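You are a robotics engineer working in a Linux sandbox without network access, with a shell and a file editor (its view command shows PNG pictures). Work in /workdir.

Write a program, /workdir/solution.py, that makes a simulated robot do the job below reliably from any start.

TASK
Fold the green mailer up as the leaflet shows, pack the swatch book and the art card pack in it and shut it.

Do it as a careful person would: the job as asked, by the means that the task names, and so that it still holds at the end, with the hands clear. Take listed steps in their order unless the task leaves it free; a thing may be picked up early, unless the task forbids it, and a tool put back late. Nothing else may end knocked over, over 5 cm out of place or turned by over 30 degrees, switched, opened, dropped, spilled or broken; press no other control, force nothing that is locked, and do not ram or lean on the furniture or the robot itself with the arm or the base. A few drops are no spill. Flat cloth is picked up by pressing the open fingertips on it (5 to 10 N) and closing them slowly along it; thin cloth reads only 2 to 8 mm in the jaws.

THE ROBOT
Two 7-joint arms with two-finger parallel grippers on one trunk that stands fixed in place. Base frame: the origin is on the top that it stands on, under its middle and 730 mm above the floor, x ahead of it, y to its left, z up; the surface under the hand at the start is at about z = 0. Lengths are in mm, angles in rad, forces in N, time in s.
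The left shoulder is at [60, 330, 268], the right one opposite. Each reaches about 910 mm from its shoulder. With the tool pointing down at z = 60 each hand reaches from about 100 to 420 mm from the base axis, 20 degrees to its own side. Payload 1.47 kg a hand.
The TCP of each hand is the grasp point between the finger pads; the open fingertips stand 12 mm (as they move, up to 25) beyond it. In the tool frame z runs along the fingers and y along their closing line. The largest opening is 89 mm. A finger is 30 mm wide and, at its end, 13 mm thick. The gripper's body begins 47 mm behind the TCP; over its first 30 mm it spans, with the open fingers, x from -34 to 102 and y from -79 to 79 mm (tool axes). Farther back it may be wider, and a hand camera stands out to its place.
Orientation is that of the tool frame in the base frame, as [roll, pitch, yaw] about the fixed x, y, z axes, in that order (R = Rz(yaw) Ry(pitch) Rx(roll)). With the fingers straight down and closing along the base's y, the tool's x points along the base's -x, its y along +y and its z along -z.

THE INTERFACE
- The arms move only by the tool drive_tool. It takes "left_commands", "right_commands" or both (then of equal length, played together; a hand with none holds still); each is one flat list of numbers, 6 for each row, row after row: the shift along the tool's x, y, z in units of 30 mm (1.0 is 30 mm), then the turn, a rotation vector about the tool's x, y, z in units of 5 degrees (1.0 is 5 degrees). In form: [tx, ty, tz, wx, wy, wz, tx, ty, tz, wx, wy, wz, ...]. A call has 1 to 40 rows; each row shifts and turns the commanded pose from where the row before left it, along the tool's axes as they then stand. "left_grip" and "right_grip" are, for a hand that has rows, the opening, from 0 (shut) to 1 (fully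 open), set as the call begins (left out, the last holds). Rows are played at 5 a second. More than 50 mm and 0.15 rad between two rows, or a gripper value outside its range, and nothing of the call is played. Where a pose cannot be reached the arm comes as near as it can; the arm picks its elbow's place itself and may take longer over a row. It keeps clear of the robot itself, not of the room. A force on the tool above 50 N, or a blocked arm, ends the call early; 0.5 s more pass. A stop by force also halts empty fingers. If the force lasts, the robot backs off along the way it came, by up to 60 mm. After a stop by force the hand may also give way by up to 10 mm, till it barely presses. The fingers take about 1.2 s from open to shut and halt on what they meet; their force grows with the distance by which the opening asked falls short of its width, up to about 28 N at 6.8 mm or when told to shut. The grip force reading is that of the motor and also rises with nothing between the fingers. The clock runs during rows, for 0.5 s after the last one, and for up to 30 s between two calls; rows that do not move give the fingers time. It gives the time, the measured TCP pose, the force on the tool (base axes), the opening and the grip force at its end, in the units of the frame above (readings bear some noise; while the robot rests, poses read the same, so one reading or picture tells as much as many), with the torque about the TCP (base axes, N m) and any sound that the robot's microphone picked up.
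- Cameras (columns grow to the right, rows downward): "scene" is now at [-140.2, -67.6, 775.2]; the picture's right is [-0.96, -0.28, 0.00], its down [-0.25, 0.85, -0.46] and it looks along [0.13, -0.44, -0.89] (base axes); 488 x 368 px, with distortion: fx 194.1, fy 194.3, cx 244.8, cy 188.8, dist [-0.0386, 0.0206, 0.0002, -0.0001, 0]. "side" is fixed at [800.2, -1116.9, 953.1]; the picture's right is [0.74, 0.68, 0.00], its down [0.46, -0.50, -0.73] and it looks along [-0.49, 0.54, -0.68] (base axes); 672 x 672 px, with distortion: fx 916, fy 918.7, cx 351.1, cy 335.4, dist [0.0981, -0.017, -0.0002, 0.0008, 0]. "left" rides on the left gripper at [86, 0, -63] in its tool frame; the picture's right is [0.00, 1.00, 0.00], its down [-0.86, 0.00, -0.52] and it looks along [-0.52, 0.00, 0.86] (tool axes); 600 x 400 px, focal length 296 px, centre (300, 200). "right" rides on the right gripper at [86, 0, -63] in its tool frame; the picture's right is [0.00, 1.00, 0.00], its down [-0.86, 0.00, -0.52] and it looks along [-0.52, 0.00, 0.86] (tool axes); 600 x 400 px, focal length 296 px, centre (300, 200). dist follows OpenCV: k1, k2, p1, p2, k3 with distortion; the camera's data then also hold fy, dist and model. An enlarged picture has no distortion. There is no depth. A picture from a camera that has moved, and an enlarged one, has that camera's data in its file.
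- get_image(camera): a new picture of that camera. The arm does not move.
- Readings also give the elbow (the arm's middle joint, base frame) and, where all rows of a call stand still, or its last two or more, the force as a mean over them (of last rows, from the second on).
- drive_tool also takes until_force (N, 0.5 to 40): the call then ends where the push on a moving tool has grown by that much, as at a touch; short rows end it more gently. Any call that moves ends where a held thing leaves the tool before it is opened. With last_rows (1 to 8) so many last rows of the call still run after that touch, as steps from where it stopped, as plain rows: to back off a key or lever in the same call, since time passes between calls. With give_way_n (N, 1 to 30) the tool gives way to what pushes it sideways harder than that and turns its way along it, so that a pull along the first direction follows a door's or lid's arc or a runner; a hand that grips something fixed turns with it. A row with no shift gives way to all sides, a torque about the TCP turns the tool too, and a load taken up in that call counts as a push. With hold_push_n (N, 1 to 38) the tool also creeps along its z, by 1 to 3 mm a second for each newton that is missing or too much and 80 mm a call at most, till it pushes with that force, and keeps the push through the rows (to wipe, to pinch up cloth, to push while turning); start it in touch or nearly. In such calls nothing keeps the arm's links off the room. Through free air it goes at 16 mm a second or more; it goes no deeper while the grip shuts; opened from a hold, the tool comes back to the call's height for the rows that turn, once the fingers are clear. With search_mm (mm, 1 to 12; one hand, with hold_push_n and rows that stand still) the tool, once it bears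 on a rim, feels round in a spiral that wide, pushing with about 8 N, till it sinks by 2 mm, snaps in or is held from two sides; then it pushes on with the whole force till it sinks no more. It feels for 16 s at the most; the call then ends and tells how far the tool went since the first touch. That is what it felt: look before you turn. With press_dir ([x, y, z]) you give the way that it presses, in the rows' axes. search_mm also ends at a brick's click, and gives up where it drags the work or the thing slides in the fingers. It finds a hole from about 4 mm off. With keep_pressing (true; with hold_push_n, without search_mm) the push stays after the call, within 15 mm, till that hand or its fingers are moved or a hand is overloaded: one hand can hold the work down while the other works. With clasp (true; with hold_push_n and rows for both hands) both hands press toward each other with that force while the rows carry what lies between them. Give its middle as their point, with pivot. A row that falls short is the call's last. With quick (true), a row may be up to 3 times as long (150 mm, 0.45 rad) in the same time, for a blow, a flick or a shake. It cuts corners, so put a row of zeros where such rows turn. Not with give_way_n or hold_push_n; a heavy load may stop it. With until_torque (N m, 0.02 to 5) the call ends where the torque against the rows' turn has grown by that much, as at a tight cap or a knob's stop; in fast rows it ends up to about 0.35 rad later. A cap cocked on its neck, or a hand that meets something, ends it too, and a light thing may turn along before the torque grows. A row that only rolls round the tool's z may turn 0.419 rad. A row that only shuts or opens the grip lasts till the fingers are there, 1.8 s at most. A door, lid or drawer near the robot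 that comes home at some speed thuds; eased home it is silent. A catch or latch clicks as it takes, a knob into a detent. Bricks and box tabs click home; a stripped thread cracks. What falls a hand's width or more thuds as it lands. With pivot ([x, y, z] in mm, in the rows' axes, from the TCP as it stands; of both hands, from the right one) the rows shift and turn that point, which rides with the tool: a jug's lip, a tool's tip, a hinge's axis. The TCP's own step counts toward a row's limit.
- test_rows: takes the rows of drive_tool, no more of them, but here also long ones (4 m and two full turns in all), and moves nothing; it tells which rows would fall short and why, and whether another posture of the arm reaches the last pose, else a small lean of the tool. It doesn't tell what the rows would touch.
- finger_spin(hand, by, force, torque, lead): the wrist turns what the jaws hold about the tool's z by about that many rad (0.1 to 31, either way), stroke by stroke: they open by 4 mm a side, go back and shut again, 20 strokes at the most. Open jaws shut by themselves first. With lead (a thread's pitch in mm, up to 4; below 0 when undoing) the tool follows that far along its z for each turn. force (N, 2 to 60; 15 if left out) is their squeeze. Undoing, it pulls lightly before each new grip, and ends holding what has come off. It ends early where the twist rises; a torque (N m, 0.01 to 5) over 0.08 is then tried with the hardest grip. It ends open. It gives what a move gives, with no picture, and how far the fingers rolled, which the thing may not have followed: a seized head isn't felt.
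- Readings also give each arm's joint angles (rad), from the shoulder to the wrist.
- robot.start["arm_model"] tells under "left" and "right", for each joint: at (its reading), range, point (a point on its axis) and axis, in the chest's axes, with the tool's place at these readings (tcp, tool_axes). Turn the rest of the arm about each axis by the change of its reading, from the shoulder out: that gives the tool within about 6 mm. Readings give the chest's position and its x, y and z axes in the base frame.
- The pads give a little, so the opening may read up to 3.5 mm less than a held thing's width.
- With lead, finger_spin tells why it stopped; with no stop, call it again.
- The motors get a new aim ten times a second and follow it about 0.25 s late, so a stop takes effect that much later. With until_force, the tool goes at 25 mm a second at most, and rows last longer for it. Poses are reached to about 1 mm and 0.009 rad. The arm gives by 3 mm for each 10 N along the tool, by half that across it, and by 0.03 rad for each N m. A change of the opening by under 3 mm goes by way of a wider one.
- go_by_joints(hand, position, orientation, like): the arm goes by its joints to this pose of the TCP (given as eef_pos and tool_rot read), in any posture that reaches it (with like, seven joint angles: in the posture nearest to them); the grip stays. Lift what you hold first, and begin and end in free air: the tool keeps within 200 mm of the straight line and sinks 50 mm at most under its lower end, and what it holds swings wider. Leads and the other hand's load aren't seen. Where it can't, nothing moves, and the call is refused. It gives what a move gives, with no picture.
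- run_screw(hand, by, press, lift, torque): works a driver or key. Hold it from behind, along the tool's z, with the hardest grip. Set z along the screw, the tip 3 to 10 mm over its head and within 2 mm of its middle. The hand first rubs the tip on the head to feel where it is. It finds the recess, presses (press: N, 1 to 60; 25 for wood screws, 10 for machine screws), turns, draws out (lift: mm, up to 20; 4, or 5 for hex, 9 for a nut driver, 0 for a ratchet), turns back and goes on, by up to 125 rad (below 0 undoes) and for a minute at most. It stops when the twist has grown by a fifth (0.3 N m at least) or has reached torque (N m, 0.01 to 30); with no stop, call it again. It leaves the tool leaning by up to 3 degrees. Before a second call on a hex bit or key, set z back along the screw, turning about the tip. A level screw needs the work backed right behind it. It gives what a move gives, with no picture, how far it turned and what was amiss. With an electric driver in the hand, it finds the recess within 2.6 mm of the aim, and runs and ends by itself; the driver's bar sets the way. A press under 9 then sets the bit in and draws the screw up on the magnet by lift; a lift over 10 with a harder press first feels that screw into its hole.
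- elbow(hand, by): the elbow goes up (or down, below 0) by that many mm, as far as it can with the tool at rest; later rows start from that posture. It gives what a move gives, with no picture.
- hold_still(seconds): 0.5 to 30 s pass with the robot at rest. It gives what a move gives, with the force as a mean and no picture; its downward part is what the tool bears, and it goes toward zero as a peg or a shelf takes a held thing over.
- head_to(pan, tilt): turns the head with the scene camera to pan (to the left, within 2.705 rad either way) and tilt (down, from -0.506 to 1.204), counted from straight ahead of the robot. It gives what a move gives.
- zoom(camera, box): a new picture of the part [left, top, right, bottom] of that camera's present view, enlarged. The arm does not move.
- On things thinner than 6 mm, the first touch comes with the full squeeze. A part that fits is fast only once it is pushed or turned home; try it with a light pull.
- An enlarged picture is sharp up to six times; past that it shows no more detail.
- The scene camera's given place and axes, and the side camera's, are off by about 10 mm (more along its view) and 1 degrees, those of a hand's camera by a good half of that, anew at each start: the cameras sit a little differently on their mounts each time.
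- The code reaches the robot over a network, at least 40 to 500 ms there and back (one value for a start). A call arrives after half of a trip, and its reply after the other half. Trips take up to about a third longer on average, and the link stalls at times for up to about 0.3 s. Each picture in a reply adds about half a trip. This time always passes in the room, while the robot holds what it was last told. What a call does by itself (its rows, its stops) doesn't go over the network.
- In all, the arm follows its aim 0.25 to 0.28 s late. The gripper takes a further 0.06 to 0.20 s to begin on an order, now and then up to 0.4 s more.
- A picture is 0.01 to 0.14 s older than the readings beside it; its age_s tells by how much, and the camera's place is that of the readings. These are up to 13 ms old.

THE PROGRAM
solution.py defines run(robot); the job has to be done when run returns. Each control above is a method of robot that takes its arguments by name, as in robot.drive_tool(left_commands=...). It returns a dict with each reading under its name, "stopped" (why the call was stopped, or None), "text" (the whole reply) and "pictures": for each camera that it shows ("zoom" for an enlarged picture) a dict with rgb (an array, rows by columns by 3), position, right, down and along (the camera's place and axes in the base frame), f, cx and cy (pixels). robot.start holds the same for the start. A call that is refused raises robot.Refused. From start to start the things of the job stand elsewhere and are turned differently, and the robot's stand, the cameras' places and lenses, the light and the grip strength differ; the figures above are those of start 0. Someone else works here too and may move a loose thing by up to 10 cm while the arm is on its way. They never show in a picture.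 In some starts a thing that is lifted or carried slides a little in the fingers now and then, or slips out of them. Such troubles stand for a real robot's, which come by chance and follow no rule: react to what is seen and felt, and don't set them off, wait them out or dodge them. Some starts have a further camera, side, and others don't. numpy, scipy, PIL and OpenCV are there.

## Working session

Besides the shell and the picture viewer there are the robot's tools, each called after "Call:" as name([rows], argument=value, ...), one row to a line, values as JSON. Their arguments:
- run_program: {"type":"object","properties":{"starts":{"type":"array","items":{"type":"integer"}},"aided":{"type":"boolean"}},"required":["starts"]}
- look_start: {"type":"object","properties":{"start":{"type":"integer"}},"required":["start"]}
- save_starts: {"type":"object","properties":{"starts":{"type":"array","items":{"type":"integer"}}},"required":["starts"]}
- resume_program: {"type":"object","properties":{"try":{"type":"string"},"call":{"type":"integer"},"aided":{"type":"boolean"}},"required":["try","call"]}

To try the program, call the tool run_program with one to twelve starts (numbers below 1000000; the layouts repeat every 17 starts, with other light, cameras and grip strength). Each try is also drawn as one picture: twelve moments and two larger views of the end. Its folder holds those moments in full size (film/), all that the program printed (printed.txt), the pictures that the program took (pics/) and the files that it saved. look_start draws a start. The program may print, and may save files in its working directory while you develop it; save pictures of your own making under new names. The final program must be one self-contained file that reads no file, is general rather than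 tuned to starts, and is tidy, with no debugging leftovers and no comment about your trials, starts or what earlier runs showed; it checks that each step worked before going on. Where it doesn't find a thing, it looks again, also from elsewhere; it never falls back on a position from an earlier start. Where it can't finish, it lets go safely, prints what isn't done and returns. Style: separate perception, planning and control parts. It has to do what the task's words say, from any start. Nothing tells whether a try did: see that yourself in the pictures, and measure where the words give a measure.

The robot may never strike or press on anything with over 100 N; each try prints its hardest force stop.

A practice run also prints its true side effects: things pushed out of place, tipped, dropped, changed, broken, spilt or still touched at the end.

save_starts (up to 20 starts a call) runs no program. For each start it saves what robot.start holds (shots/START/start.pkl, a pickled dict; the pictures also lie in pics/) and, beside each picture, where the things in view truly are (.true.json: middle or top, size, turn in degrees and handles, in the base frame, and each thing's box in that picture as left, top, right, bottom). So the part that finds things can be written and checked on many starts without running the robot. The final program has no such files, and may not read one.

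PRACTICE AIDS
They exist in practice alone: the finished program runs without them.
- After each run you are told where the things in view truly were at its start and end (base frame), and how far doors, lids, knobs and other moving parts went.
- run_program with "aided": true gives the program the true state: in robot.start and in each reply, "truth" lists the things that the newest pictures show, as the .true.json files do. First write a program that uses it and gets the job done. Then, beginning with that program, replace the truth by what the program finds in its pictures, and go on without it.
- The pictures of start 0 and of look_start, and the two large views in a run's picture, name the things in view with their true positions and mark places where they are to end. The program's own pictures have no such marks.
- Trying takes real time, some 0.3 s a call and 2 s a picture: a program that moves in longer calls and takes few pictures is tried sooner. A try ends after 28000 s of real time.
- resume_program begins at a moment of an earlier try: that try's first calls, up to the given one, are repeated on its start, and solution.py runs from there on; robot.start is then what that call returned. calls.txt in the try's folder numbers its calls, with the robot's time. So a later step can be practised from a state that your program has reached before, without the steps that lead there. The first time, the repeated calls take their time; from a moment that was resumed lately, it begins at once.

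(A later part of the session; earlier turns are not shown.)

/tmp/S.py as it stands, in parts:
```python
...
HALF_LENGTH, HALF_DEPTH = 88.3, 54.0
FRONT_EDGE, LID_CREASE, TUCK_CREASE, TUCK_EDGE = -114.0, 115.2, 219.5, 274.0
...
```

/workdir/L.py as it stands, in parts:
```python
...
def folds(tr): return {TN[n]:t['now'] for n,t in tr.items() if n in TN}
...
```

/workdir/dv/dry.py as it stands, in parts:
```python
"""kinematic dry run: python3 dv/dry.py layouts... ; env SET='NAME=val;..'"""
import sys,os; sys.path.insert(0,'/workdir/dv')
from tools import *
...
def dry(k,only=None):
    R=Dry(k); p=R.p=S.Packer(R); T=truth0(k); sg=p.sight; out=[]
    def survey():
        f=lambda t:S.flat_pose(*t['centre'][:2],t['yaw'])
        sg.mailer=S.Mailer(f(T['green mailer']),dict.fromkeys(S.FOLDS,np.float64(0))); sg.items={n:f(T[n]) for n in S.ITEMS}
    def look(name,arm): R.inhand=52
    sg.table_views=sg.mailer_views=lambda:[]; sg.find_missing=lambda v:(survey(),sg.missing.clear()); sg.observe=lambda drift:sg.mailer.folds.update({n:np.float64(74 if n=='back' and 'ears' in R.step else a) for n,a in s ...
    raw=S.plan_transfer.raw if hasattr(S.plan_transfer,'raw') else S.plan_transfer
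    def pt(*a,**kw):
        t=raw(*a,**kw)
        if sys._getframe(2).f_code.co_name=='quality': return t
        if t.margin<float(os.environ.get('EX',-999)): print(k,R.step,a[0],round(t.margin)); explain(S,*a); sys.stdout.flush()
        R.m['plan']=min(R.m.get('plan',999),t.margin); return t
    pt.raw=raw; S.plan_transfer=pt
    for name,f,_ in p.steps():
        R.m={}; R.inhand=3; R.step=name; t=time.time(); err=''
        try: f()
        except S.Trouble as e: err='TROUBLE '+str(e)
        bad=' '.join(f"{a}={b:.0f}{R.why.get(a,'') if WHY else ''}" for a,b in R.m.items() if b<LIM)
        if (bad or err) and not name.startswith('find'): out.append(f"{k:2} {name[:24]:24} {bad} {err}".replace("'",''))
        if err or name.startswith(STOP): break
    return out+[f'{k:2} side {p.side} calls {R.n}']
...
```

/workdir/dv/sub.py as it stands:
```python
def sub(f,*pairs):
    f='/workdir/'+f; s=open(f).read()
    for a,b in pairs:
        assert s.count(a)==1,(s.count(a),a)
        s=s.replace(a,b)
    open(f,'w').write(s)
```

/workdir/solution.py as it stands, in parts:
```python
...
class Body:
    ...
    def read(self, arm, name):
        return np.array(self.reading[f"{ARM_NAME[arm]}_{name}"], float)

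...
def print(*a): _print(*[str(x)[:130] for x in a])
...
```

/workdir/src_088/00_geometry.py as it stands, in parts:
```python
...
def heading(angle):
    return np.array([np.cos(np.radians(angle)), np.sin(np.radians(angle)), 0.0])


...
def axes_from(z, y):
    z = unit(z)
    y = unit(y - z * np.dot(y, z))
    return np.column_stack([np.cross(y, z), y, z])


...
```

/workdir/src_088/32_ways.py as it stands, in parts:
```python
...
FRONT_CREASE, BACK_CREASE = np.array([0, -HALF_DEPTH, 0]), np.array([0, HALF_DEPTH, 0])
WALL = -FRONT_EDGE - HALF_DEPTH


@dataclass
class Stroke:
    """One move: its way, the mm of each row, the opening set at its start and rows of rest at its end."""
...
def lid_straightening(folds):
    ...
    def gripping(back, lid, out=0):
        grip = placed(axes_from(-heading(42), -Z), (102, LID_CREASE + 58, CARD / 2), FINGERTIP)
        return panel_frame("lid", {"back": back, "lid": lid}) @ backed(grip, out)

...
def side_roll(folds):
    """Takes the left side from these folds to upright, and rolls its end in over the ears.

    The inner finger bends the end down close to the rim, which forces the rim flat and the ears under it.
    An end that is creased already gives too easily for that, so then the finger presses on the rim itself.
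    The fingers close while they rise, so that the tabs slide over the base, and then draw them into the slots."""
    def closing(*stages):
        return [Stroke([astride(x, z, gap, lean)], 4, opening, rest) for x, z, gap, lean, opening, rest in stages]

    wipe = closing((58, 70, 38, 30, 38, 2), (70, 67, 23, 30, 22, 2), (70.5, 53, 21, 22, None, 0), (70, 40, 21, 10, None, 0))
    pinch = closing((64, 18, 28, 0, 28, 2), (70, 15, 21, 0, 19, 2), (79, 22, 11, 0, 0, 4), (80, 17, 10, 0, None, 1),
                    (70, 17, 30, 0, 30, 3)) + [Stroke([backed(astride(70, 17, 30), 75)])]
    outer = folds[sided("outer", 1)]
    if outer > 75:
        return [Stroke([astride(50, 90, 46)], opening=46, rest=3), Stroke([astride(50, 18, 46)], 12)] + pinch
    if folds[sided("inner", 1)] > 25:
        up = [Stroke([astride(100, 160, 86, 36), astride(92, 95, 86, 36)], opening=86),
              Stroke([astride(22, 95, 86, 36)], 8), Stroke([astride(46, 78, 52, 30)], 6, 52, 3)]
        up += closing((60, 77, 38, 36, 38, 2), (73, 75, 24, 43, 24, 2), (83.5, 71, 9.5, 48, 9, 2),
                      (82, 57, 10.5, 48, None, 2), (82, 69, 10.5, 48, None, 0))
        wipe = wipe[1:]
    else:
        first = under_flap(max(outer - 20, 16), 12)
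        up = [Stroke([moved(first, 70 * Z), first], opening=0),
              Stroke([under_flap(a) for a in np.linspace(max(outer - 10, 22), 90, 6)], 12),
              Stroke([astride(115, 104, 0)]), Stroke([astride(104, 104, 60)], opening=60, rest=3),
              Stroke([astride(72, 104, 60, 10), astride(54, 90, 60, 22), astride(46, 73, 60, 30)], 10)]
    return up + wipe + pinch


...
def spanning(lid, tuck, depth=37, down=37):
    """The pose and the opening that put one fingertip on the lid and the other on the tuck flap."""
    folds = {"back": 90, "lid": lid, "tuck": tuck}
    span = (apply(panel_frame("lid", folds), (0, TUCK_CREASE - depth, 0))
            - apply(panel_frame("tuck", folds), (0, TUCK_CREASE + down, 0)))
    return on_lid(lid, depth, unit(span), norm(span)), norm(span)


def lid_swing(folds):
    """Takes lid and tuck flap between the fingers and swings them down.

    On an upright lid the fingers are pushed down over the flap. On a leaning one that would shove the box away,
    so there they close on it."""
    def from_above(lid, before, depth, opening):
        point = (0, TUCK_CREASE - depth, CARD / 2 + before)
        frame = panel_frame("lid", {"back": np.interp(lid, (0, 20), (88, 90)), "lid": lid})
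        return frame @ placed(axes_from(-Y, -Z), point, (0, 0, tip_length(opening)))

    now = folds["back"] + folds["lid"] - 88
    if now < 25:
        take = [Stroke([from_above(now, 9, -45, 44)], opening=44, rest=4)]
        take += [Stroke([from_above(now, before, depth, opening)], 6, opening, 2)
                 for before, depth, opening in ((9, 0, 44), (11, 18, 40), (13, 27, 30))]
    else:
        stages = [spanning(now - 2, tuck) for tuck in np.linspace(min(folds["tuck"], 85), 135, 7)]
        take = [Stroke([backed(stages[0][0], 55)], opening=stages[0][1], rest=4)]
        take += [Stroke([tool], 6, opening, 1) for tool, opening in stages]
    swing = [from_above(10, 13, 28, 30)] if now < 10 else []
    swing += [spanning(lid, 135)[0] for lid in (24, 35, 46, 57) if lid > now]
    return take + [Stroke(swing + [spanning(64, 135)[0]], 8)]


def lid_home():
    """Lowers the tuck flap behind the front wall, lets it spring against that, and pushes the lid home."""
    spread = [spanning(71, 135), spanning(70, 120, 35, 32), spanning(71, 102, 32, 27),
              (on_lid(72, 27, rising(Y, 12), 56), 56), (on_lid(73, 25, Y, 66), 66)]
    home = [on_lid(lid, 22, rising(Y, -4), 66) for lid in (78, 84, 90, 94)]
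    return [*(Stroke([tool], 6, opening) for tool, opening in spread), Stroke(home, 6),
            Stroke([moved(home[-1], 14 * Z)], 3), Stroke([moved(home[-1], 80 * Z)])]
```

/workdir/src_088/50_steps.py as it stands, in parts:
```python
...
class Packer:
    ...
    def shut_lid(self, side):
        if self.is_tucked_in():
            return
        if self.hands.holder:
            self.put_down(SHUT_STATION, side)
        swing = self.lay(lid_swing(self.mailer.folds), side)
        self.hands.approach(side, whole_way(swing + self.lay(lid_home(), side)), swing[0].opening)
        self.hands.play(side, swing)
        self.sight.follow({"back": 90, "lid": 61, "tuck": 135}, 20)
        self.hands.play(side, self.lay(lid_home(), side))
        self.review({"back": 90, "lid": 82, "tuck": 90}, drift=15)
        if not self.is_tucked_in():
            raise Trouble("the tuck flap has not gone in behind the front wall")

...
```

```bash
cd /workdir; export OMP_NUM_THREADS=1 OPENBLAS_NUM_THREADS=1; cat > /tmp/e.py <<'E'
import sys; sys.path.insert(0,'/workdir/dv')
from sub import sub
sub('src/32_ways.py',
("axes_from(-heading(42), -Z), (102,","axes_from(-heading(30), Z), (102,"),
("""    An end that is creased already gives too easily for that, so then the finger presses on the rim itself.
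""",""),
("""        up += closing((60, 77, 38, 36, 38, 2), (73, 75, 24, 43, 24, 2), (83.5, 71, 9.5, 48, 9, 2),
                      (82, 57, 10.5, 48, None, 2), (82, 69, 10.5, 48, None, 0))
        wipe = wipe[1:]
""",""),
("WALL = -FRONT_EDGE - HALF_DEPTH\n","WALL = -FRONT_EDGE - HALF_DEPTH\nTUCKED = 124\n"),
("""    On an upright lid the fingers are pushed down over the flap.""",
"""    The flap is bent no further than it takes to clear the front wall, since its spring is what holds the lid shut.
    On an upright lid the fingers are pushed down over the flap."""),
("((9, 0, 44), (11, 18, 40), (13, 27, 30))","((9, 0, 46), (12, 15, 41), (16, 22, 36))"),
("take = [Stroke([from_above(now, 9, -45, 44)], opening=44, rest=4)]","take = [Stroke([from_above(now, 9, -45, 46)], opening=46, rest=4)]"),
("min(folds[\"tuck\"], 85), 135, 7)","min(folds[\"tuck\"], 85), TUCKED, 6)"),
("[from_above(10, 13, 28, 30)]","[from_above(10, 16, 23, 36)]"),
("""    swing += [spanning(lid, 135)[0] for lid in (24, 35, 46, 57) if lid > now]
    return take + [Stroke(swing + [spanning(64, 135)[0]], 8)]""","""    swing += [spanning(lid, TUCKED)[0] for lid in (24, 35, 46, 57) if lid > now]
    return take + [Stroke(swing + [spanning(64, TUCKED)[0]], 8)]"""),
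("""    spread = [spanning(71, 135), spanning(70, 120, 35, 32), spanning(71, 102, 32, 27),
""","""    spread = [(spanning(70, 118, 37, 34)[0], None), spanning(71, 102, 35, 28),
"""),
)
sub('src/50_steps.py',('"lid": 61, "tuck": 135}','"lid": 61, "tuck": TUCKED}'))
E
python3 /tmp/e.py; diff src_076/32_ways.py src/32_ways.py | grep -A3 -B3 "inner" | head -20; diff src_084/32_ways.py src/32_ways.py | head -80; cat src/00_geometry.py src/34_layout.py
```

```text
>         way.append(against_ear("back", wall_angle, angle, hand_axes(camera, toward, by), radius, height))
181,183c186,188
< def astride(x, z, opening):
<     """Fingers astride the left wall, with the inner fingertip at (x, z)."""
<     return placed(hand_axes(-90, -90, 12), (x + opening / 2, -4, z), (0, 0, tip_length(opening)))
---
> def astride(x, z, opening, lean=0):
>     """Fingers astride the left wall and leaning outward, with the inner fingertip at (x, z)."""
>     return placed(turn(Y, lean) @ hand_axes(-90, -90, 12), (x, -4, z), (0, opening / 2, tip_length(opening)))
199a205,217
> def lid_straightening(folds):
--
---
>     """Takes the left side from these folds to upright, and rolls its end in over the ears.
211a228,235
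>     The inner finger bends the end down close to the rim, which forces the rim flat and the ears under it.
>     The fingers close while they rise, so that the tabs slide over the base, and then draw them into the slots."""
>     def closing(*stages):
>         return [Stroke([astride(x, z, gap, lean)], 4, opening, rest) for x, z, gap, lean, opening, rest in stages]
--
11a12
> TUCKED = 124
143c144
<     hard = [pushing(55, 152 + 2 * k, 6 + k) for k in range(5)]
---
>     hard = [pushing(55, 152 + 2 * k, 6 + k) for k in range(6)]
203a205,217
> def lid_straightening(folds):
>     """Takes the lid by its wing and bends it back; if it leans forward, the rising side pushes the back wall away."""
>     def gripping(back, lid, out=0):
>         grip = placed(axes_from(-heading(30), Z), (102, LID_CREASE + 58, CARD / 2), FINGERTIP)
>         return panel_frame("lid", {"back": back, "lid": lid}) @ backed(grip, out)
> 
>     found = folds["back"], folds["lid"]
>     return [Stroke([gripping(*found, 55)], opening=44, rest=2), Stroke([gripping(*found)]),
>             Stroke([gripping(*found)], opening=0, rest=5),
>             Stroke([gripping(90, -min(8 + 2 * folds["lid"], 28)), gripping(89, -1)], 6),
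>             Stroke([gripping(89, -1)], opening=30, rest=3), Stroke([gripping(89, -1, 55)])]
> 
> 
291a306
>     The flap is bent no further than it takes to clear the front wall, since its spring is what holds the lid shut.
301c316
<         take = [Stroke([from_above(now, 9, -45, 44)], opening=44, rest=4)]
---
>         take = [Stroke([from_above(now, 9, -45, 46)], opening=46, rest=4)]
303c318
<                  for before, depth, opening in ((9, 0, 44), (11, 18, 40), (13, 27, 30))]
---
>                  for before, depth, opening in ((9, 0, 46), (12, 15, 41), (16, 22, 36))]
305c320
<         stages = [spanning(now - 2, tuck) for tuck in np.linspace(min(folds["tuck"], 85), 135, 7)]
---
>         stages = [spanning(now - 2, tuck) for tuck in np.linspace(min(folds["tuck"], 85), TUCKED, 6)]
308,310c323,325
<     swing = [from_above(10, 13, 28, 30)] if now < 10 else []
<     swing += [spanning(lid, 135)[0] for lid in (24, 35, 46, 57) if lid > now]
<     return take + [Stroke(swing + [spanning(64, 135)[0]], 8)]
---
>     swing = [from_above(10, 16, 23, 36)] if now < 10 else []
>     swing += [spanning(lid, TUCKED)[0] for lid in (24, 35, 46, 57) if lid > now]
>     return take + [Stroke(swing + [spanning(64, TUCKED)[0]], 8)]
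315c330
<     spread = [spanning(71, 135), spanning(70, 120, 35, 32), spanning(71, 102, 32, 27),
---
>     spread = [(spanning(70, 118, 37, 34)[0], None), spanning(71, 102, 35, 28),
"""Fold the green mailer, pack the swatch book and the art card pack in it, and shut it.

Parts: geometry, models, perception, planning, control, and the job itself.
Lengths are in mm and angles in degrees, joint angles in rad. Poses are 4 x 4 matrices.
An arm or a side of the box is +1 (left) or -1 (right).
"""
from contextlib import suppress
from dataclasses import dataclass, field, replace
from functools import partial
from itertools import product

import cv2
import numpy as np
from numpy.linalg import inv, norm
from scipy.linalg import block_diag
from scipy.spatial import ConvexHull
from scipy.spatial.transform import Rotation


class Trouble(Exception):
    """A step could not be planned or did not go as planned."""


# ======================================================================================
# Geometry
# ======================================================================================

X, Y, Z = np.eye(3)


def unit(v):
    return np.asarray(v, float) / norm(v)


def turn(axis, angle):
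    return Rotation.from_rotvec(np.asarray(axis, float) * np.radians(angle)).as_matrix()


def heading(angle):
    return np.array([np.cos(np.radians(angle)), np.sin(np.radians(angle)), 0.0])


def bearing(v):
    return np.degrees(np.arctan2(v[1], v[0]))


def wrap(angle, period=360):
    return (angle + period / 2) % period - period / 2


def pose(axes=np.eye(3), position=(0, 0, 0)):
    out = np.eye(4)
    out[:3, :3], out[:3, 3] = axes, position
    return out


def flat_pose(x, y, yaw):
    return pose(turn(Z, yaw), (x, y, 0))


def turn_about(point, axis, angle):
    axes = turn(axis, angle)
    return pose(axes, point - axes @ point)


def moved(frame, shift):
    return pose(frame[:3, :3], frame[:3, 3] + shift)


def placed(axes, point, feature):
    """The pose with these axes that brings its own point `feature` to `point`."""
    return pose(axes, np.asarray(point, float) - axes @ np.asarray(feature, float))


def apply(frame, points):
    return np.asarray(points, float) @ frame[:3, :3].T + frame[:3, 3]


def axes_from(z, y):
    z = unit(z)
    y = unit(y - z * np.dot(y, z))
    return np.column_stack([np.cross(y, z), y, z])


def difference(a, b):
    """Shift (base axes) and rotation vector (a's axes) that lead from pose a to pose b."""
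    return b[:3, 3] - a[:3, 3], Rotation.from_matrix(a[:3, :3].T @ b[:3, :3]).as_rotvec()


def apart(a, b):
    """How far two poses are from each other, with a turn counted at an arm of 100 mm."""
    shift, spin = difference(a, b)
    return norm(shift) + 100 * norm(spin)


def subdivided(way, step, angle):
    """The way with poses put in between, at most `step` mm and `angle` rad apart."""
    out = [way[0]]
    for a, b in zip(way, way[1:]):
        shift, spin = difference(a, b)
        n = max(1, int(np.ceil(max(norm(shift) / step, norm(spin) / angle) - 1e-6)))
        parts = np.arange(1, n + 1)[:, None] / n
        spins = Rotation.from_rotvec(parts * spin).as_matrix()
        out += [pose(a[:3, :3] @ r, a[:3, 3] + k * shift) for r, k in zip(spins, parts)]
    return out


def segment_distance(points, a, b):
    along = np.clip((points - a) @ (b - a) / np.dot(b - a, b - a), 0, 1)
    return norm(points - a - along[..., None] * (b - a), axis=-1)


def block_corners(block):
    return np.array(list(product(block[0:2], block[2:4], block[4:6])), float)


def block_distance(points, blocks):
    """Signed distance of each point to the nearest block (x0, x1, y0, y1, z0, z1)."""
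    out = np.maximum(blocks[:, 0::2] - points[..., None, :], points[..., None, :] - blocks[:, 1::2])
    return (norm(np.maximum(out, 0), axis=-1) + np.minimum(out.max(-1), 0)).min(-1)


# ======================================================================================
# Planning: where the work is done, and how the things are picked up and put down
# ======================================================================================

MAIN_STATION = (235, 0, 90)
SWING_STATION = (280, -120, 90)
EAR_STATION = (213, 25, 52)
SIDE_STATION = (214, -28, 75)
LID_STATION = (222, -30, 55)
SHUT_STATION = (235, -75, 90)
WORK_CENTRE, WORK_RADIUS = np.array([225.0, 0, 0]), 242
DRAG_SHARE, DRAG_TURN = 0.43, 0.63e-3
DRAG_SPOTS = (0, 45), (0, 0), (0, -55), (0, 120), (0, 190), (70, 45), (-70, 45), (110, 0), (-110, 0), (160, 0), (-160, 0)
LANE, LIFT, BOX_LIFT = 255.0, 30.0, 95.0


def level_gap(points, others):
    return ball_gap(points[None] * [1, 1, 0], 0, others * [1, 1, 0], 0)[0]


def items_gap(frame, other):
    return level_gap(apply(frame, ITEM_POINTS), apply(other, ITEM_POINTS))


def blank_station(frame):
    """Where the flat blank is to lie for its front wall to be raised; it may stay a little askew."""
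    return flat_pose(218, 0, 90 + np.clip(wrap(bearing(frame[:3, 0]) - 90), -10, 10))


def misplacement(frame):
    goal = blank_station(frame)
    askew = abs(wrap(bearing(frame[:3, 0]) - bearing(goal[:3, 0])))
    return np.hypot(norm((frame - goal)[:3, 3]), 2.5 * askew) + 1.8 * askew


def is_at_station(blank):
    return norm(blank.centre - blank_station(blank.frame)[:3, 3]) < 9 and abs(blank.yaw - 90) < 22


def dragged(frame, start, stroke):
    """The poses that the blank passes as a fingertip is drawn over it: it follows by a share and turns."""
    frames = [frame]
    for done in (0.25, 0.75):
        middle = apply(frames[-1], BLANK_MIDDLE)
        spin = DRAG_TURN * np.cross(start + done * stroke - middle, stroke / 2)[2]
        frames.append(moved(turn_about(middle, Z, spin) @ frames[-1], DRAG_SHARE * stroke / 2))
    return frames


def is_on_blank(frame, point):
    x, y, _ = apply(inv(frame), point)
    return any(abs(x) < wide and low < y < high for wide, low, high in ((200, -36, 36), (115, -88, 90), (60, -92, 250)))


def useful_drags(frame):
    """Start, stroke and poses of the drags that bring the blank nearer to its station, the best first."""
    direct = (blank_station(frame) - frame)[:3, 3] / DRAG_SHARE
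    lengths = {min(norm(direct), longest) for longest in (100, 160, 230)} | {50, 100, 160}
    drags = []
    for spot, length, angle in product(DRAG_SPOTS, lengths, range(0, 360, 20)):
        stroke = length * heading(bearing(direct) + angle)
        start = apply(frame, (*spot, CARD)) - (1 - DRAG_SHARE) * stroke / 2
        frames = dragged(frame, start, stroke)
        gain = misplacement(frame) - misplacement(frames[-1])
        if gain > 0.5 and all(is_on_blank(at, start + k / 2 * stroke) for k, at in enumerate(frames)):
            drags.append((gain, start, stroke, frames))
    return [drag[1:] for drag in sorted(drags, key=lambda drag: -drag[0])]


def drag_options(frame, things):
    """Arm, way and the blank's next pose for drags on which the blank keeps clear of things and stands.

    A fingertip that is pushed away from its shoulder digs in, so it is only drawn toward it or round it."""
    def clearance(at):
        points = apply(at, BLANK_POINTS)
        return min(level_gap(points, things) - 15, 398 - points[:, 0].max(), 70 + points[:, 0].min())

    needed = min(0, clearance(frame) - 1)
    for start, stroke, frames in useful_drags(frame):
        line = np.linspace(start, start + stroke, 5) * [1, 1, 0]
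        if line[:, 0].max() > 345 or norm(line, axis=1).min() < 110 or min(map(clearance, frames[1:])) < needed:
            continue
        for arm in sorted(ARM_NAME, key=lambda arm: -arm * line[2, 1]):
            reach = norm(line - shoulder(arm) * [1, 1, 0], axis=1)
            away = bearing(line[2] - shoulder(arm))
            is_drawn = np.diff(reach).max() < 0.2 * norm(stroke) / 4
            for camera in (0, 60, -60) if is_drawn and 205 < reach.min() and reach.max() < 680 else ():
                first, last = (pressing(point, away + camera, away, np.interp(reach.min(), (230, 290), (15, 0)))
                               for point in (start, start + stroke))
                yield arm, [moved(first, 70 * Z), first, last] + lifted_off(arm, last), frames[-1]


def plan_parking(blank, items):
    """The side to start the folding on, and in order the things that have to be moved, each with its spot."""
    seen = np.vstack([blank.points()] + [apply(frame, ITEM_POINTS) for frame in items.values()])
    spots = [flat_pose(LANE, side * y, 0) for side in ARM_NAME
             for y in np.arange(290, np.clip((side * seen[:, 1]).max() - 25, 366, 480), 15)]
    goal, plans = blank_station(blank.frame), []
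    low_hands = [station(*SIDE_STATION, side) @ mirrored(whole_way(flap_lift()[0])[-1], side) for side in ARM_NAME]
    for side in ARM_NAME:
        route = [blank.frame, goal] + [station(*place, side) for place in (SWING_STATION, SIDE_STATION)]
        swept = np.vstack([apply(frame, BLANK_POINTS) for frame in subdivided(route, 25, 0.1)])

        def is_clear(frame, lies_there=False):
            points = apply(frame, ITEM_POINTS)
            needed = np.clip(level_gap(points, blank.points()) - 3, 9, 20) if lies_there else 20
            return (level_gap(points, swept) > needed and level_gap(points, WORK_CENTRE[None]) > WORK_RADIUS + 20
                    and all(block_distance(apply(inv(tool), points), hand_blocks(0)).min() > 7 for tool in low_hands))

        free = [spot for spot in spots if is_clear(spot)]
        choices = {name: [frame] + free if is_clear(frame, True) else free for name, frame in items.items()}
        for first, second in (ITEMS, ITEMS[::-1]):
            for one, other in product(choices[first], choices[second]):
                moves = [(name, spot) for name, spot in ((first, one), (second, other)) if spot is not items[name]]
                if not moves or min(items_gap(one, other), items_gap(one, items[second])) > 21:
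                    cost = sum(1000 + norm(spot[:3, 3] - items[name][:3, 3]) + 2 * abs(spot[1, 3]) for name, spot in moves)
                    plans.append((cost + side * blank.centre[1], side, moves))
    if not plans:
        raise Trouble("there is no room to put the things aside")
    return min(plans, key=lambda plan: plan[0])[1:]


@dataclass
class Grasp:
    """An arm, the end of the thing that its camera is on, its lean toward the camera and across, and its opening."""
    arm: int
    end: float
    lean: float
    across: float
    opening: float

    def holding(self, across=0):
        """The tool's pose in the frame of the thing, which lines up with the pads once it is lifted."""
        axes = turn(Z, self.end) @ turn(X, across) @ hand_axes(0, 0, self.lean)
        return placed(axes, (0, 0, 9), (0, 0, tip_length(ITEM_SIZE[1])))

    def pick(self, frame):
        return frame @ self.holding(self.across)


def low_approach(arm, tool):
    """The way down to a pose on the table; near the shoulder the arm only reaches it from low outside."""
    outside = drawn_out(arm, tool, 262)
    return [moved(outside, 110 * Z), moved(outside, 38 * Z), moved(tool, LIFT * Z), tool]


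def carrying_way(pick, put, into_box):
    """From one place on the table to another: low, and along the lane that runs before the robot."""
    first, last = pick[:3, 3] + LIFT * Z, put[:3, 3] + (BOX_LIFT if into_box else LIFT) * Z
    toward = np.sign(last[1] - first[1])
    corners = [first] + ([np.array([LANE, first[1], first[2]])] if first[0] < LANE - 40 else [])
    if into_box and abs(last[1] - first[1]) > 260:
        corners += [np.array([LANE, last[1] - toward * away, height]) for away, height in ((230, first[2]), (130, last[2]))]
    elif into_box:
        corners = [first] + [np.array([*corner[:2], last[2]]) for corner in corners]
    corners.append(last)
    travelled = np.cumsum([0] + [norm(b - a) for a, b in zip(corners, corners[1:])])
    spin = difference(pick, put)[1] / max(travelled[-1], 1e-6)
    return [pose(pick[:3, :3] @ Rotation.from_rotvec(spin * done).as_matrix(), corner)
            for done, corner in zip(travelled, corners)]


def way_off(arm, put, in_box):
    return [moved(put, 14 * Z), moved(put, 100 * Z)] if in_box else low_approach(arm, put)[2::-1]


def place_in_box(packed):
    """Where a thing goes in the mailer's frame: a finger's width from the side wall and from what is packed."""
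    other = next((frame[0, 3] for frame in packed.values()), -34)
    return pose(turn(Z, -90), (-np.sign(other) * np.clip(68 - abs(other), 30, 39), 3.5, CARD))


def is_in_box(frame):
    """Whether a thing at this pose in the mailer's frame is within the walls."""
    x, y, _ = apply(frame, ITEM_POINTS).T
    return np.abs(x).max() < 80 and np.abs(y).max() < HALF_DEPTH + 3


def lies_well(frame, is_first):
    """Whether a thing in the box leaves room for the wings, the tuck flap and the thing that is to follow."""
    x, y, _ = apply(frame, ITEM_POINTS).T
    return is_in_box(frame) and np.abs(x).max() < 70 and y.min() > -48.5 and (abs(frame[0, 3]) > 28 or not is_first)


def grasps(leans):
    options = [Grasp(*option) for option in product(ARM_NAME, (0, 180), leans, (0, 10, -10), (72, 60))]
    return sorted(options, key=lambda grasp: (-grasp.opening, abs(grasp.lean - leans[0]) + 2 * abs(grasp.across)))


def plan_carrying(frame, goals, into_box, others, quality_of, spoilt):
    """The grasp on a thing and the goal for it that leave the arm most room; spoilt grasps come last.

    The x axis of a goal is where the hand's camera is to point; either end of the thing may be there."""
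    best = (-np.inf, None, None)
    for rank, grasp in enumerate(grasps((8, 0, 16) if into_box else (0, 12, -12, 22))):
        arm, pick = grasp.arm, grasp.pick(frame)
        if best[0] > AMPLE - 12 - 0.4 * rank:
            break
        if min(block_distance(apply(inv(tool), others), hand_blocks(grasp.opening)).min()
               for tool in low_approach(arm, pick)) < (grasp.opening - 56) / 8:
            continue
        for goal in (goal @ flat_pose(0, 0, grasp.end) for goal in goals):
            put = goal @ grasp.holding()
            way = low_approach(arm, pick) + carrying_way(pick, put, into_box) + [put] + way_off(arm, put, into_box)
            handicap = 0.2 * rank + 15 * (grasp in spoilt)
            quality = quality_of(arm, way, best[0] + handicap) - handicap
            if quality > best[0]:
                best = (quality, grasp, goal)
    if best[0] < -25:
        raise Trouble("neither hand can carry it")
    return best[1:]
```

```bash
cd /workdir; cat src/42_sight.py src/24_item_sight.py
```

```text
# ======================================================================================
# Control: looking
# ======================================================================================

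NOWHERE = np.array([[-9e3, 0, 0]])
TABLE_LOW, TABLE_HIGH = (-80, -820), (420, 820)
CALIBRATION_REACHES = (24, 16, 12, 8, 6, 4, 3, 3)


class Sight:
    """Takes the pictures and keeps what is known of the mailer and the things."""

    def __init__(self, body):
        self.body = body
        self.mailer, self.items, self.packed = None, {}, {}
        self.missing = {"mailer", *ITEMS}
        self.changed, self.loose = set(), set()

    def item_points(self, but=None):
        return np.vstack([NOWHERE] + [apply(frame, ITEM_POINTS) for name, frame in self.items.items() if name != but])

    def obstacles(self, but=None):
        """Points on all that lies on the table."""
        return np.vstack([self.item_points(but), self.mailer.points() if self.mailer else NOWHERE])

    def covers(self):
        frames = [*self.items.values(), *(self.mailer.frame @ frame for frame in self.packed.values())]
        return [apply(frame, 1.1 * ITEM_POINTS) for frame in frames]

    def head_zoom(self, point, radius):
        self.body.turn_head(0.0 if abs(point[1]) < 230 else 0.9 * np.sign(point[1]))
        return self.body.zoom("scene", np.asarray(point, float), radius)

    def views_of(self, point, radius):
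        """Enlarged pictures of a place from the head and from the hands that wait above it."""
        cameras = [name for arm, name in ARM_NAME.items() if self.body.tool(arm)[2, 3] > 300]
        return [self.head_zoom(point, radius)] + [self.body.zoom(camera, point, radius) for camera in cameras]

    def table_views(self):
        return ([self.head_zoom((160, y, 0), 330) for y in (480, -480, 0)]
                + [self.body.look(camera) for camera in ARM_NAME.values()])

    def find_missing(self, views):
        if "mailer" in self.missing:
            blank, share = find_blank(views)
            if share > 0.6 and self.calibrate(views, blank):
                self.missing.remove("mailer")
        for name in self.missing & set(ITEMS):
            frame = find_item(views, name, TABLE_LOW, TABLE_HIGH, self.mailer)
            if frame is not None:
                self.items[name] = frame
                self.missing.remove(name)

    # ---- the mailer ------------------------------------------------------------------

    def calibrate(self, views, blank):
        """Learns from views of the flat blank where it lies and how the cameras sit. Tells whether they agree."""
        seats = self.body.seats
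        before = seats.values, seats.knowledge
        fit = MailerFit(views, blank, [15, 15, 5] + [0.01] * len(FOLDS), self.covers())
        fit.refine(CALIBRATION_REACHES, calibrating=True)
        if fit.support > 0.8:
            self.mailer = fit.mailer
        else:
            seats.values, seats.knowledge = before
        return fit.support > 0.8

    def expect(self, folds, frame=None):
        self.mailer = Mailer(self.mailer.frame if frame is None else frame, {**self.mailer.folds, **folds})
        self.changed |= set(folds)
        self.loose |= set(folds)

    def settle(self, folds):
        """These folds are held at these angles from now on."""
        self.mailer = self.mailer.folded(folds)
        self.loose -= set(folds)

    def fold_doubt(self, fold, drift):
        if fold in self.changed:
            return max(15, min(drift, 30))
        return (8 if fold == "back" else 3) if fold in self.loose else 0.3

    def mailer_views(self, drift=0):
        points = self.mailer.points()
        middle = (points.min(0) + points.max(0)) / 2
        return self.views_of(middle, 0.9 * norm(points - middle, axis=1).max() + 25 + drift / 2)

    def fit_mailer(self, views, drift):
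        doubts = {fold: self.fold_doubt(fold, drift) for fold in FOLDS}
        fit = MailerFit(views, self.mailer, [drift, drift, drift / 2, *doubts.values()], self.covers())
        for longest in (drift / 2, 6)[:1 + (drift > 30 and bool(self.loose))]:
            if drift > 6:
                fit.slide(longest)
            for fold in FOLDS:
                if doubts[fold] > 3:
                    fit.scan(fold)
            fit.refine()
        return fit

    def observe(self, drift):
        """Finds the mailer's place and folds, within `drift` of what is expected or else farther off."""
        fit = self.fit_mailer(self.mailer_views(drift), drift)
        if fit.support < 0.68:
            fit = max(fit, self.fit_mailer(self.mailer_views(100), 100), key=lambda each: each.support)
        if fit.support < 0.45:
            raise Trouble("the mailer does not look as expected")
        self.mailer, self.changed = fit.mailer, set()

    def follow(self, folds, drift):
        """Takes over how far the mailer has slid while a hand is at work on it, if enough of it shows."""
        self.expect(folds)
        fit = self.fit_mailer(self.mailer_views(drift), drift)
        if fit.support > 0.6:
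            self.mailer = fit.mailer

    def confirm(self):
        """A last look before a hand goes down: is the mailer still where it was?"""
        fit = MailerFit(self.mailer_views(), self.mailer, [30, 30, 15] + [1] * len(FOLDS), self.covers())
        fit.slide(32)
        if apart(fit.mailer.frame, self.mailer.frame) > 18:
            self.mailer = fit.mailer
            raise Trouble("the mailer has been moved")

    # ---- the things ------------------------------------------------------------------

    def look_at_item(self, name, arm):
        """Updates a thing's place from a hand above it; it has to be about where it was."""
        view, known = self.body.look(ARM_NAME[arm]), self.items[name]
        frame, likeness = fit_item([view], name, known, LYING, self.mailer)
        if likeness < LIKENESS and (likeness < 0.6 or apart(frame, known) > 12):
            frame = find_item([view], name, known[:2, 3] - 120, known[:2, 3] + 120, self.mailer)
        if frame is None:
            self.missing.add(name)
            raise Trouble(f"the {name} is not where it was")
        self.items[name] = frame
        if apart(frame, known) > 35:
            raise Trouble(f"the {name} has been moved")

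    def look_at_held(self, name, arm, holding):
        """The tool's pose in the frame of the held thing, which may have slid between the pads."""
        nominal, views = self.body.tool(arm) @ inv(holding), [self.body.look(ARM_NAME[arm])]
        frame, likeness = fit_item(views, name, nominal, HELD, None)
        if likeness < LIKENESS:
            frame, likeness = max((frame, likeness), fit_item(views, name, nominal, SLID, None), key=lambda fit: fit[1])
        slide = apply(inv(nominal) @ frame, ITEM_SIZE[2] / 2 * Z) - ITEM_SIZE[2] / 2 * Z
        beyond_doubt = (slide - np.clip(slide, -3, 3)) * [1, 0, 1]
        return holding if likeness < 0.65 else moved(holding, -beyond_doubt)

    def look_in_box(self, name):
        """Checks that a thing lies flat within the walls, and gives its pose in the mailer's frame."""
        box = self.mailer.frame
        frame, likeness = fit_item(self.views_of(box[:3, 3], 110), name, self.items[name], LYING, self.mailer)
        self.items[name] = frame
        if likeness < 0.68 or not is_in_box(inv(box) @ frame):
            self.missing.add(name)
            raise Trouble(f"the {name} does not lie in the box")
        return inv(box) @ frame


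# ======================================================================================
# Perception: the things that go in it
# ======================================================================================
# Each is known by a sketch of its printed top, which is compared in redness and in shade.

def oblong(x0, x1, y0, y1):
    return [(x0, y0), (x1, y0), (x1, y1), (x0, y1)]


PRINTS = {
    "swatch book": [((125, 55, 35), oblong(-46, 46, -26, 26)), ((215, 205, 195), oblong(-18.5, 39, -8.3, 8.3)),
                    ((175, 165, 158), oblong(-14, 34, -3.5, 2.5)), ((170, 120, 45), oblong(-38.5, -31.5, -3.5, 3.5))],
    "art card pack": [((215, 205, 195), oblong(-46, 46, -27, 27)), ((175, 165, 162), oblong(-42, -10, -23.5, 24)),
                      ((180, 171, 163), oblong(-1, 40, 4, 13)), ((180, 171, 163), oblong(1, 38, -10.5, -5.5)),
                      ((70, 72, 85), [(-32, 20), (-21.5, 21), (-20, 16), (-25, 12), (-30, 15)]),
                      ((120, 58, 42), [(-31, 14), (-20, 12), (-17, 5), (-20.5, 5), (-17.5, -5), (-16, -21.5),
                                       (-36.5, -21.5), (-35, -5), (-31.5, 4.5), (-36, 8)])]}
SIDE_COLOURS = {"swatch book": (48, 42, 28), "art card pack": (150, 138, 118)}
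TABLE_COLOUR = (160, 153, 146)
PRINT_GRID = np.stack([*np.meshgrid(np.arange(-51.0, 52), np.arange(-32.0, 33)), np.full((65, 103), ITEM_SIZE[2])], -1)
LIKENESS = 0.78
LYING, HELD, SLID = [0, 1, 5], [0, 1, 3, 4], [0, 1, 2, 3, 4]


def sketch(name, size, yaw=0, step=1.0, eye=1e4 * Z, ground=TABLE_COLOUR):
    """A thing as it looks from `eye`, drawn in the plane of its top, and each pixel's share of it and its margin."""
    top = np.array(PRINTS[name][0][1], np.float32)
    bottom = top + (eye[:2] - top) * ITEM_SIZE[2] / max(eye[2], 30)
    sides = cv2.convexHull(np.vstack([top, bottom]).astype(np.float32))[:, 0]
    picture = np.full((4 * size[1], 4 * size[0], 4), (*TABLE_COLOUR, 0), np.float32)
    for colour, outline in [(ground, oblong(-53, 53, -34, 34)), (SIDE_COLOURS[name], sides)] + PRINTS[name]:
        fill(picture, 4 * np.array(outline) @ turn(Z, yaw)[:2, :2].T / step + 2 * np.array(size) - 0.5, (*colour, 1))
    picture = cv2.resize(picture, size, interpolation=cv2.INTER_AREA)
    return picture[..., :3], picture[..., 3]


def traits(rgb, valid, blur, step=1.0, floor=-0.1):
    """Redness and local shade of a picture from above, smoothed over its valid part."""
    def smooth(values, width):
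        total = cv2.GaussianBlur(np.dstack([np.nan_to_num(values) * valid, valid]), (0, 0), width / step)
        return total[..., 0] / (total[..., 1] + 1e-4)

    light = rgb.sum(-1) + 40
    shade = np.log(light)
    return [smooth(np.maximum((rgb[..., 0] - rgb[..., 1]) / light, floor), blur), (smooth(shade, blur) - smooth(shade, 9)) / 4]


def in_plain_view(view, points, mailer):
    """1 for the points that neither the robot nor the mailer hides, else 0."""
    flat = points.reshape(-1, 3)
    free = view.shows(flat) & (sample(view.robot_depth, view.project(flat)) > norm(flat - view.place, axis=1) + 30)
    if mailer is not None and max(mailer.folds.values()) > 5:
        free[free] = ~is_behind_card(view, mailer.frames(), flat[free], -1)
    return free.reshape(points.shape[:-1]).astype(np.float32)


def item_candidates(view, name, low, high, mailer, count=3, step=4.0):
    """The level poses within bounds in x and y at which the view looks most like a thing."""
    def summed(values, kernel):
        return cv2.filter2D(values, -1, kernel, borderType=cv2.BORDER_CONSTANT)

    xs, ys = (np.arange(low[k] - 50, high[k] + 50, step) for k in (0, 1))
    grid = np.stack([*np.meshgrid(xs, ys), np.full((len(ys), len(xs)), ITEM_SIZE[2])], -1)
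    shown = view.shows(grid)
    if shown.sum() < 100:
        return []
    grid = grid[shown.any(1)][:, shown.any(0)]
    valid = in_plain_view(view, grid, mailer)
    red, shade = traits(sample(view.rgb, view.project(grid)), valid, 3, step, 0)
    red, shade, scores = red * valid, shade * valid, []
    for yaw in range(0, 360, 15):
        picture, share = sketch(name, (31, 31), yaw, step)
        own_red, own_shade = traits(picture, share, 3, step)
        own_red, own_shade = (own_red - (own_red * share).sum() / share.sum()) * share, own_shade * share
        area = summed(valid, share) + 1e-3
        mean = summed(red, share) / area
        common = summed(red, own_red) - mean * summed(valid, own_red) + summed(shade, own_shade)
        variance = np.maximum(summed(red ** 2 + shade ** 2, share) - area * mean ** 2, 0)
        scores.append(2 * common / (variance + (own_red ** 2 + own_shade ** 2).sum()))
    best, yaws, found = np.max(scores, 0), 15 * np.argmax(scores, 0), []
    for _ in range(count):
        row, col = np.unravel_index(best.argmax(), best.shape)
        if best[row, col] > 0.3:
            found.append(flat_pose(*grid[row, col, :2], yaws[row, col]))
        cv2.circle(best, (int(col), int(row)), 6, 0, -1)
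    return found


def sketch_like(view, name, frame, valid):
    """The sketch of a thing as a view would show it, on ground of the colour that is seen round it."""
    draw = partial(sketch, name, valid.shape[::-1], eye=apply(inv(frame), view.place))
    seen, picture = sample(view.rgb, view.project(apply(frame, PRINT_GRID))), draw()[0]
    is_top = (np.abs(PRINT_GRID) < ITEM_SIZE / 2)[..., :2].all(-1) & (valid > 0)
    is_ground = (picture == TABLE_COLOUR).all(-1) & (valid > 0)
    if min(is_top.sum(), is_ground.sum()) < 50:
        return picture
    gain = picture[is_top].mean() / (seen[is_top].mean() + 1)
    return draw(ground=(gain * np.median(seen[is_ground], 0)).tolist())[0]


def fit_item(views, name, frame, freedom, mailer):
    """Moves a thing's pose, in these of its six freedoms, to where the views look most like it.

    Gives the pose and the likeness there, which is 1 at best."""
    def centred(rgb, valid):
        return [((trait - np.average(trait, weights=valid)) * valid).ravel() for trait in traits(rgb, valid, blur)]

    def shifted(change):
        return frame @ small_motion(change @ np.eye(6)[freedom])

    def misses(change):
        points = apply(shifted(change), PRINT_GRID)
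        return np.concatenate([seen / max(norm(seen), 0.4 * norm(own)) - unit(own) for view, valid, owns in showing
                               for seen, own in zip(centred(sample(view.rgb, view.project(points)), valid), owns)])

    for blur in (4, 2, 1.3):
        showing = []
        for view in views:
            valid = in_plain_view(view, apply(frame, PRINT_GRID), mailer)
            if valid.mean() > 0.5:
                showing.append((view, valid, centred(sketch_like(view, name, frame, valid), valid)))
        if not showing:
            return frame, 0.0
        steps = 0.4 * blur * np.eye(len(freedom))
        for _ in range(3):
            effects = np.column_stack([misses(step) - misses(-step) for step in steps]) / (0.8 * blur)
            change = np.linalg.solve(effects.T @ effects + 1e-5 * np.eye(len(steps)), -effects.T @ misses(0 * steps[0]))
            frame = shifted(np.clip(1.2 * change, -1.5 * blur, 1.5 * blur))
        likeness = 1 - np.mean(misses(0 * steps[0]) ** 2) * valid.size / 2
        if likeness < 0.5:
            break
    return frame, likeness


def find_item(views, name, low, high, mailer):
    """The pose of a thing that lies within bounds in x and y, or None."""
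    best = (None, LIKENESS)
    for view in views:
        fits = [fit_item([view], name, frame, LYING, mailer) for frame in item_candidates(view, name, low, high, mailer)]
        best = max([best, *fits], key=lambda fit: fit[1])
        if best[1] > LIKENESS + 0.08:
            break
    return best[0]
```

```bash
cd /workdir; for f in $(grep -l "held thing left" runs/08[0-8]*/log.txt); do echo $f; grep -B2 -A9 -E "^[0-9]+ .*(pack|put the).*held thing left" $f | cut -c1-135 | grep -v go_by; done 2>/dev/null | head -70; cat src/20_views.py | head -5
```

```text
runs/080_start0/log.txt
runs/080_start10/log.txt
runs/080_start2/log.txt
runs/080_start22/log.txt
runs/080_start3/log.txt
runs/080_start7/log.txt
runs/082_start0/log.txt
runs/082_start10/log.txt
runs/082_start15/log.txt
runs/082_start2/log.txt
runs/082_start7/log.txt
runs/083_start10/log.txt
runs/083_start2/log.txt
runs/083_start22/log.txt
runs/083_start7/log.txt
runs/083_start8/log.txt
runs/084_start1/log.txt
runs/084_start3/log.txt
404  pack the art c drive r p[259, 293, 32] w54 F[1, 0, 0][0, 1, 0]  
-- e48 confirm  -0.4,-0.2,-0.3   3s
407  pack the art c drive r p[255, 166, 84] w0 F[0, 0, 0][0, 0, 0] stopped in row 11 (right hand): the held thing left the tool 
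== s15 @395 pack the art card pack F2 (236,1,90) tl93 ol90 fel89 il86 bel89 fr88 ba86 tr93 ir87 TROUBLE stopped in row 11 (right hand):
411  pack the art c drive r p[264, 164, 156] w0 F[0, 1, 1][0, 0, 0]  
-- e49 observe  s0.93 -0.5,-0.1,-0.2   6s
-- e50 find_missing  swa -0.6,-0.9,-0.1 art -0.5,-1.2,0.4  2s
430  pack the art c drive l p[291, 204, 141] w72 F[0, 1, -1][0, -1, 0]  
runs/084_start4/log.txt
runs/084_start6/log.txt
runs/084_start7/log.txt
runs/084_start9/log.txt
runs/086_start6/log.txt
runs/087_start6/log.txt
runs/088_start28/log.txt
runs/088_start29/log.txt
371  pack the swatc drive r p[84, -609, 30] w52 F[-1, 0, 0][1, 0, 1]  
-- e41 confirm  0.1,0.3,-0.3   4s
374  pack the swatc drive r p[257, -574, 59] w0 F[-1, 0, 1][-1, 1, 0] stopped in row 15 (right hand): the held thing left the tool 
== s13 @357 pack the swatch book F1 (237,-1,90) tl93 fel90 ol90 il86 bel89 fr88 ba86 tr93 TROUBLE stopped in row 15 (right hand): the h
378  pack the swatc drive r p[277, -577, 134] w0 F[0, -1, 1][0, 0, 1]  
-- e42 observe  s0.95 0.1,0.2,-0.2   8s
-- e43 find_missing  swa none art 0.6,3.1,0.3  11s
-- e44 find_missing  swa -1.5,-0.4,-0.5 art 0.6,3.1,0.3  2s
runs/088_start30/log.txt
394  pack the swatc drive r p[20, -610, 30] w54 F[0, 0, 0][0, 0, 0]  
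-- e44 confirm  -0.9,-0.4,-0.4   3s
397  pack the swatc drive r p[181, -610, 60] w0 F[0, 0, 0][-1, 0, -1] stopped in row 12 (right hand): the held thing left the tool 
== s13 @380 pack the swatch book F2 (237,1,91) tl93 fel90 ol90 il87 bel89 fr88 ba87 tr93 TROUBLE stopped in row 12 (right hand): the he
401  pack the swatc drive r p[196, -607, 134] w0 F[0, 0, 1][1, 0, 0]  
-- e45 observe  s0.95 -0.9,-0.3,-0.4   6s
-- e46 find_missing  swa none art -2.7,-6.6,0.4  5s
-- e47 find_missing  swa 0.9,1.0,-0.7 art -2.7,-6.6,0.4  2s
runs/088_start31/log.txt
runs/088_start33/log.txt
runs/088_start39/log.txt
runs/088_start6/log.txt
# ======================================================================================
# Perception: pictures
# ======================================================================================

GREEN = 0.045
```

```bash
cd /workdir; export OMP_NUM_THREADS=1 OPENBLAS_NUM_THREADS=1; sed -i "s/np.float64(74 if n=='back' and 'ears' in R.step else a)/np.float64(77 if n=='back' and 'ears' in R.step else 8 if n=='lid' and 'ears' in R.step and not (p.is_locked(1) or p.is_locked(-1)) else a)/" dv/dry.py; LIM=12 timeout 550 python3 dv/dry.py 15 7 2>&1 | cut -c1-210; sh mk; python3 -m pyflakes solution.py 2>&1 | head; awk 'length>125' solution.py | wc -l; python3 - <<'E'
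import ast,re,collections
s=open('/workdir/solution.py').read(); t=ast.parse(s)
names=[n.name for n in ast.walk(t) if isinstance(n,(ast.FunctionDef,ast.ClassDef))]+[x.id for n in t.body if isinstance(n,ast.Assign) for tt in n.targets for x in ast.walk(tt) if isinstance(x,ast.Name)]
print([n for n in set(names) if len(re.findall(r'\b'+n+r'\b',s))<2])
E
```

```text
15 put the things aside     leaf=1r[317,-279,69] wide=5l[367,191,392] 
15 bring the blank before t leaf=9r[324,168,24] mast=8r[128,-45,23] wide=-140l[279,492,97] 
15 raise the front wall     plan=9 leaf=7r[342,-51,28] arm=7l[192,51,20]own[ 0.6 -0.1 0.6 2.9 1.  0.2 1.3] wide=1l[192,51,140] 
15 crease the back wall     plan=5 leaf=-1l[338,177,48] arm=8l[323,177,46]q4[ 0.2 -0.2 0.5 3.  0.3 0.1 1.9] mast=-8r[187,18,69] wide=6l[253,177,153] 
15 stand the long walls up  plan=-19 leaf=-16r[387,98,51] arm=-12r[1,130,96]mast[-0.2 -0.6 1.8 2.2 0.7 0.9 -2. ] mast=6r[90,40,194] 
15 fold the right ears in   plan=-17 leaf=-4r[350,-60,45] arm=8l[215,41,48]lim[ 3.  1. -1.5 2.7 1.2 0.9 2.7] wide=7l[215,41,48] 
15 raise the right side fla wide=8l[253,98,59] 
15 roll the right side in   other=8r[260,-48,115] wide=7r[278,-194,108] 
15 fold the left ears in    leaf=-1l[348,63,47] wide=7l[327,153,212] 
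15 roll the left side in    other=8l[260,48,115] 
15 pack the swatch book     wide=-303l[82,679,60] 
15 pack the art card pack   leaf=11r[417,-222,439] wide=11l[368,140,334] 
15 fold the tuck flap       wide=7r[271,-167,251] 
15 fold the right wing      wide=10r[244,-169,165] 
15 fold the left wing       wide=10l[244,169,165] 
15 press the lid home       wide=12r[368,-160,356] 
15 side -1 calls 385
 7 put the things aside     leaf=11r[16,132,31] wide=-6r[301,-102,273] plan=-3 
 7 bring the blank before t leaf=8l[325,-132,24] wide=8l[315,131,204] 
 7 raise the front wall     leaf=4l[345,55,28] wide=3r[195,-48,140] 
 7 crease the back wall     plan=6 leaf=-1r[338,-177,48] arm=9r[323,-177,46]own[ 0.2 -0.2 0.5 3.  0.4 0.1 1.9] mast=-8l[187,-18,69] wide=9r[253,-177,153] 
 7 stand the long walls up  plan=-19 leaf=-16l[387,-98,51] arm=-12l[1,-130,96]mast[-0.2 -0.6 1.8 2.2 0.7 0.9 -2. ] mast=6l[90,-40,194] 
 7 fold the left ears in    plan=-17 leaf=-4l[350,60,45] arm=8r[215,-41,48]lim[ 3.  1. -1.5 2.7 1.2 0.9 2.7] wide=7r[215,-41,48] 
 7 raise the left side flap wide=8r[253,-98,59] 
 7 roll the left side in    other=8l[260,48,115] wide=7l[278,194,108] 
 7 fold the right ears in   leaf=-1r[348,-63,47] wide=7r[327,-153,212] 
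 7 roll the right side in   other=8r[260,-48,115] 
 7 pack the swatch book     arm=4r[265,-294,61]q4[-0.2 -0.6 0.4 3.  0.4 0.8 0.5] wide=-137r[286,-490,61] plan=3 
 7 pack the art card pack   leaf=11l[417,222,439] wide=11r[331,-95,254] 
 7 fold the tuck flap       wide=7l[271,167,251] 
 7 fold the left wing       wide=10l[244,169,165] 
 7 fold the right wing      wide=10r[244,-169,165] 
 7 press the lid home       wide=12l[368,160,356] 
 7 side 1 calls 329
python3.13: No module named pyflakes
1
['on_level', '__getitem__']
```

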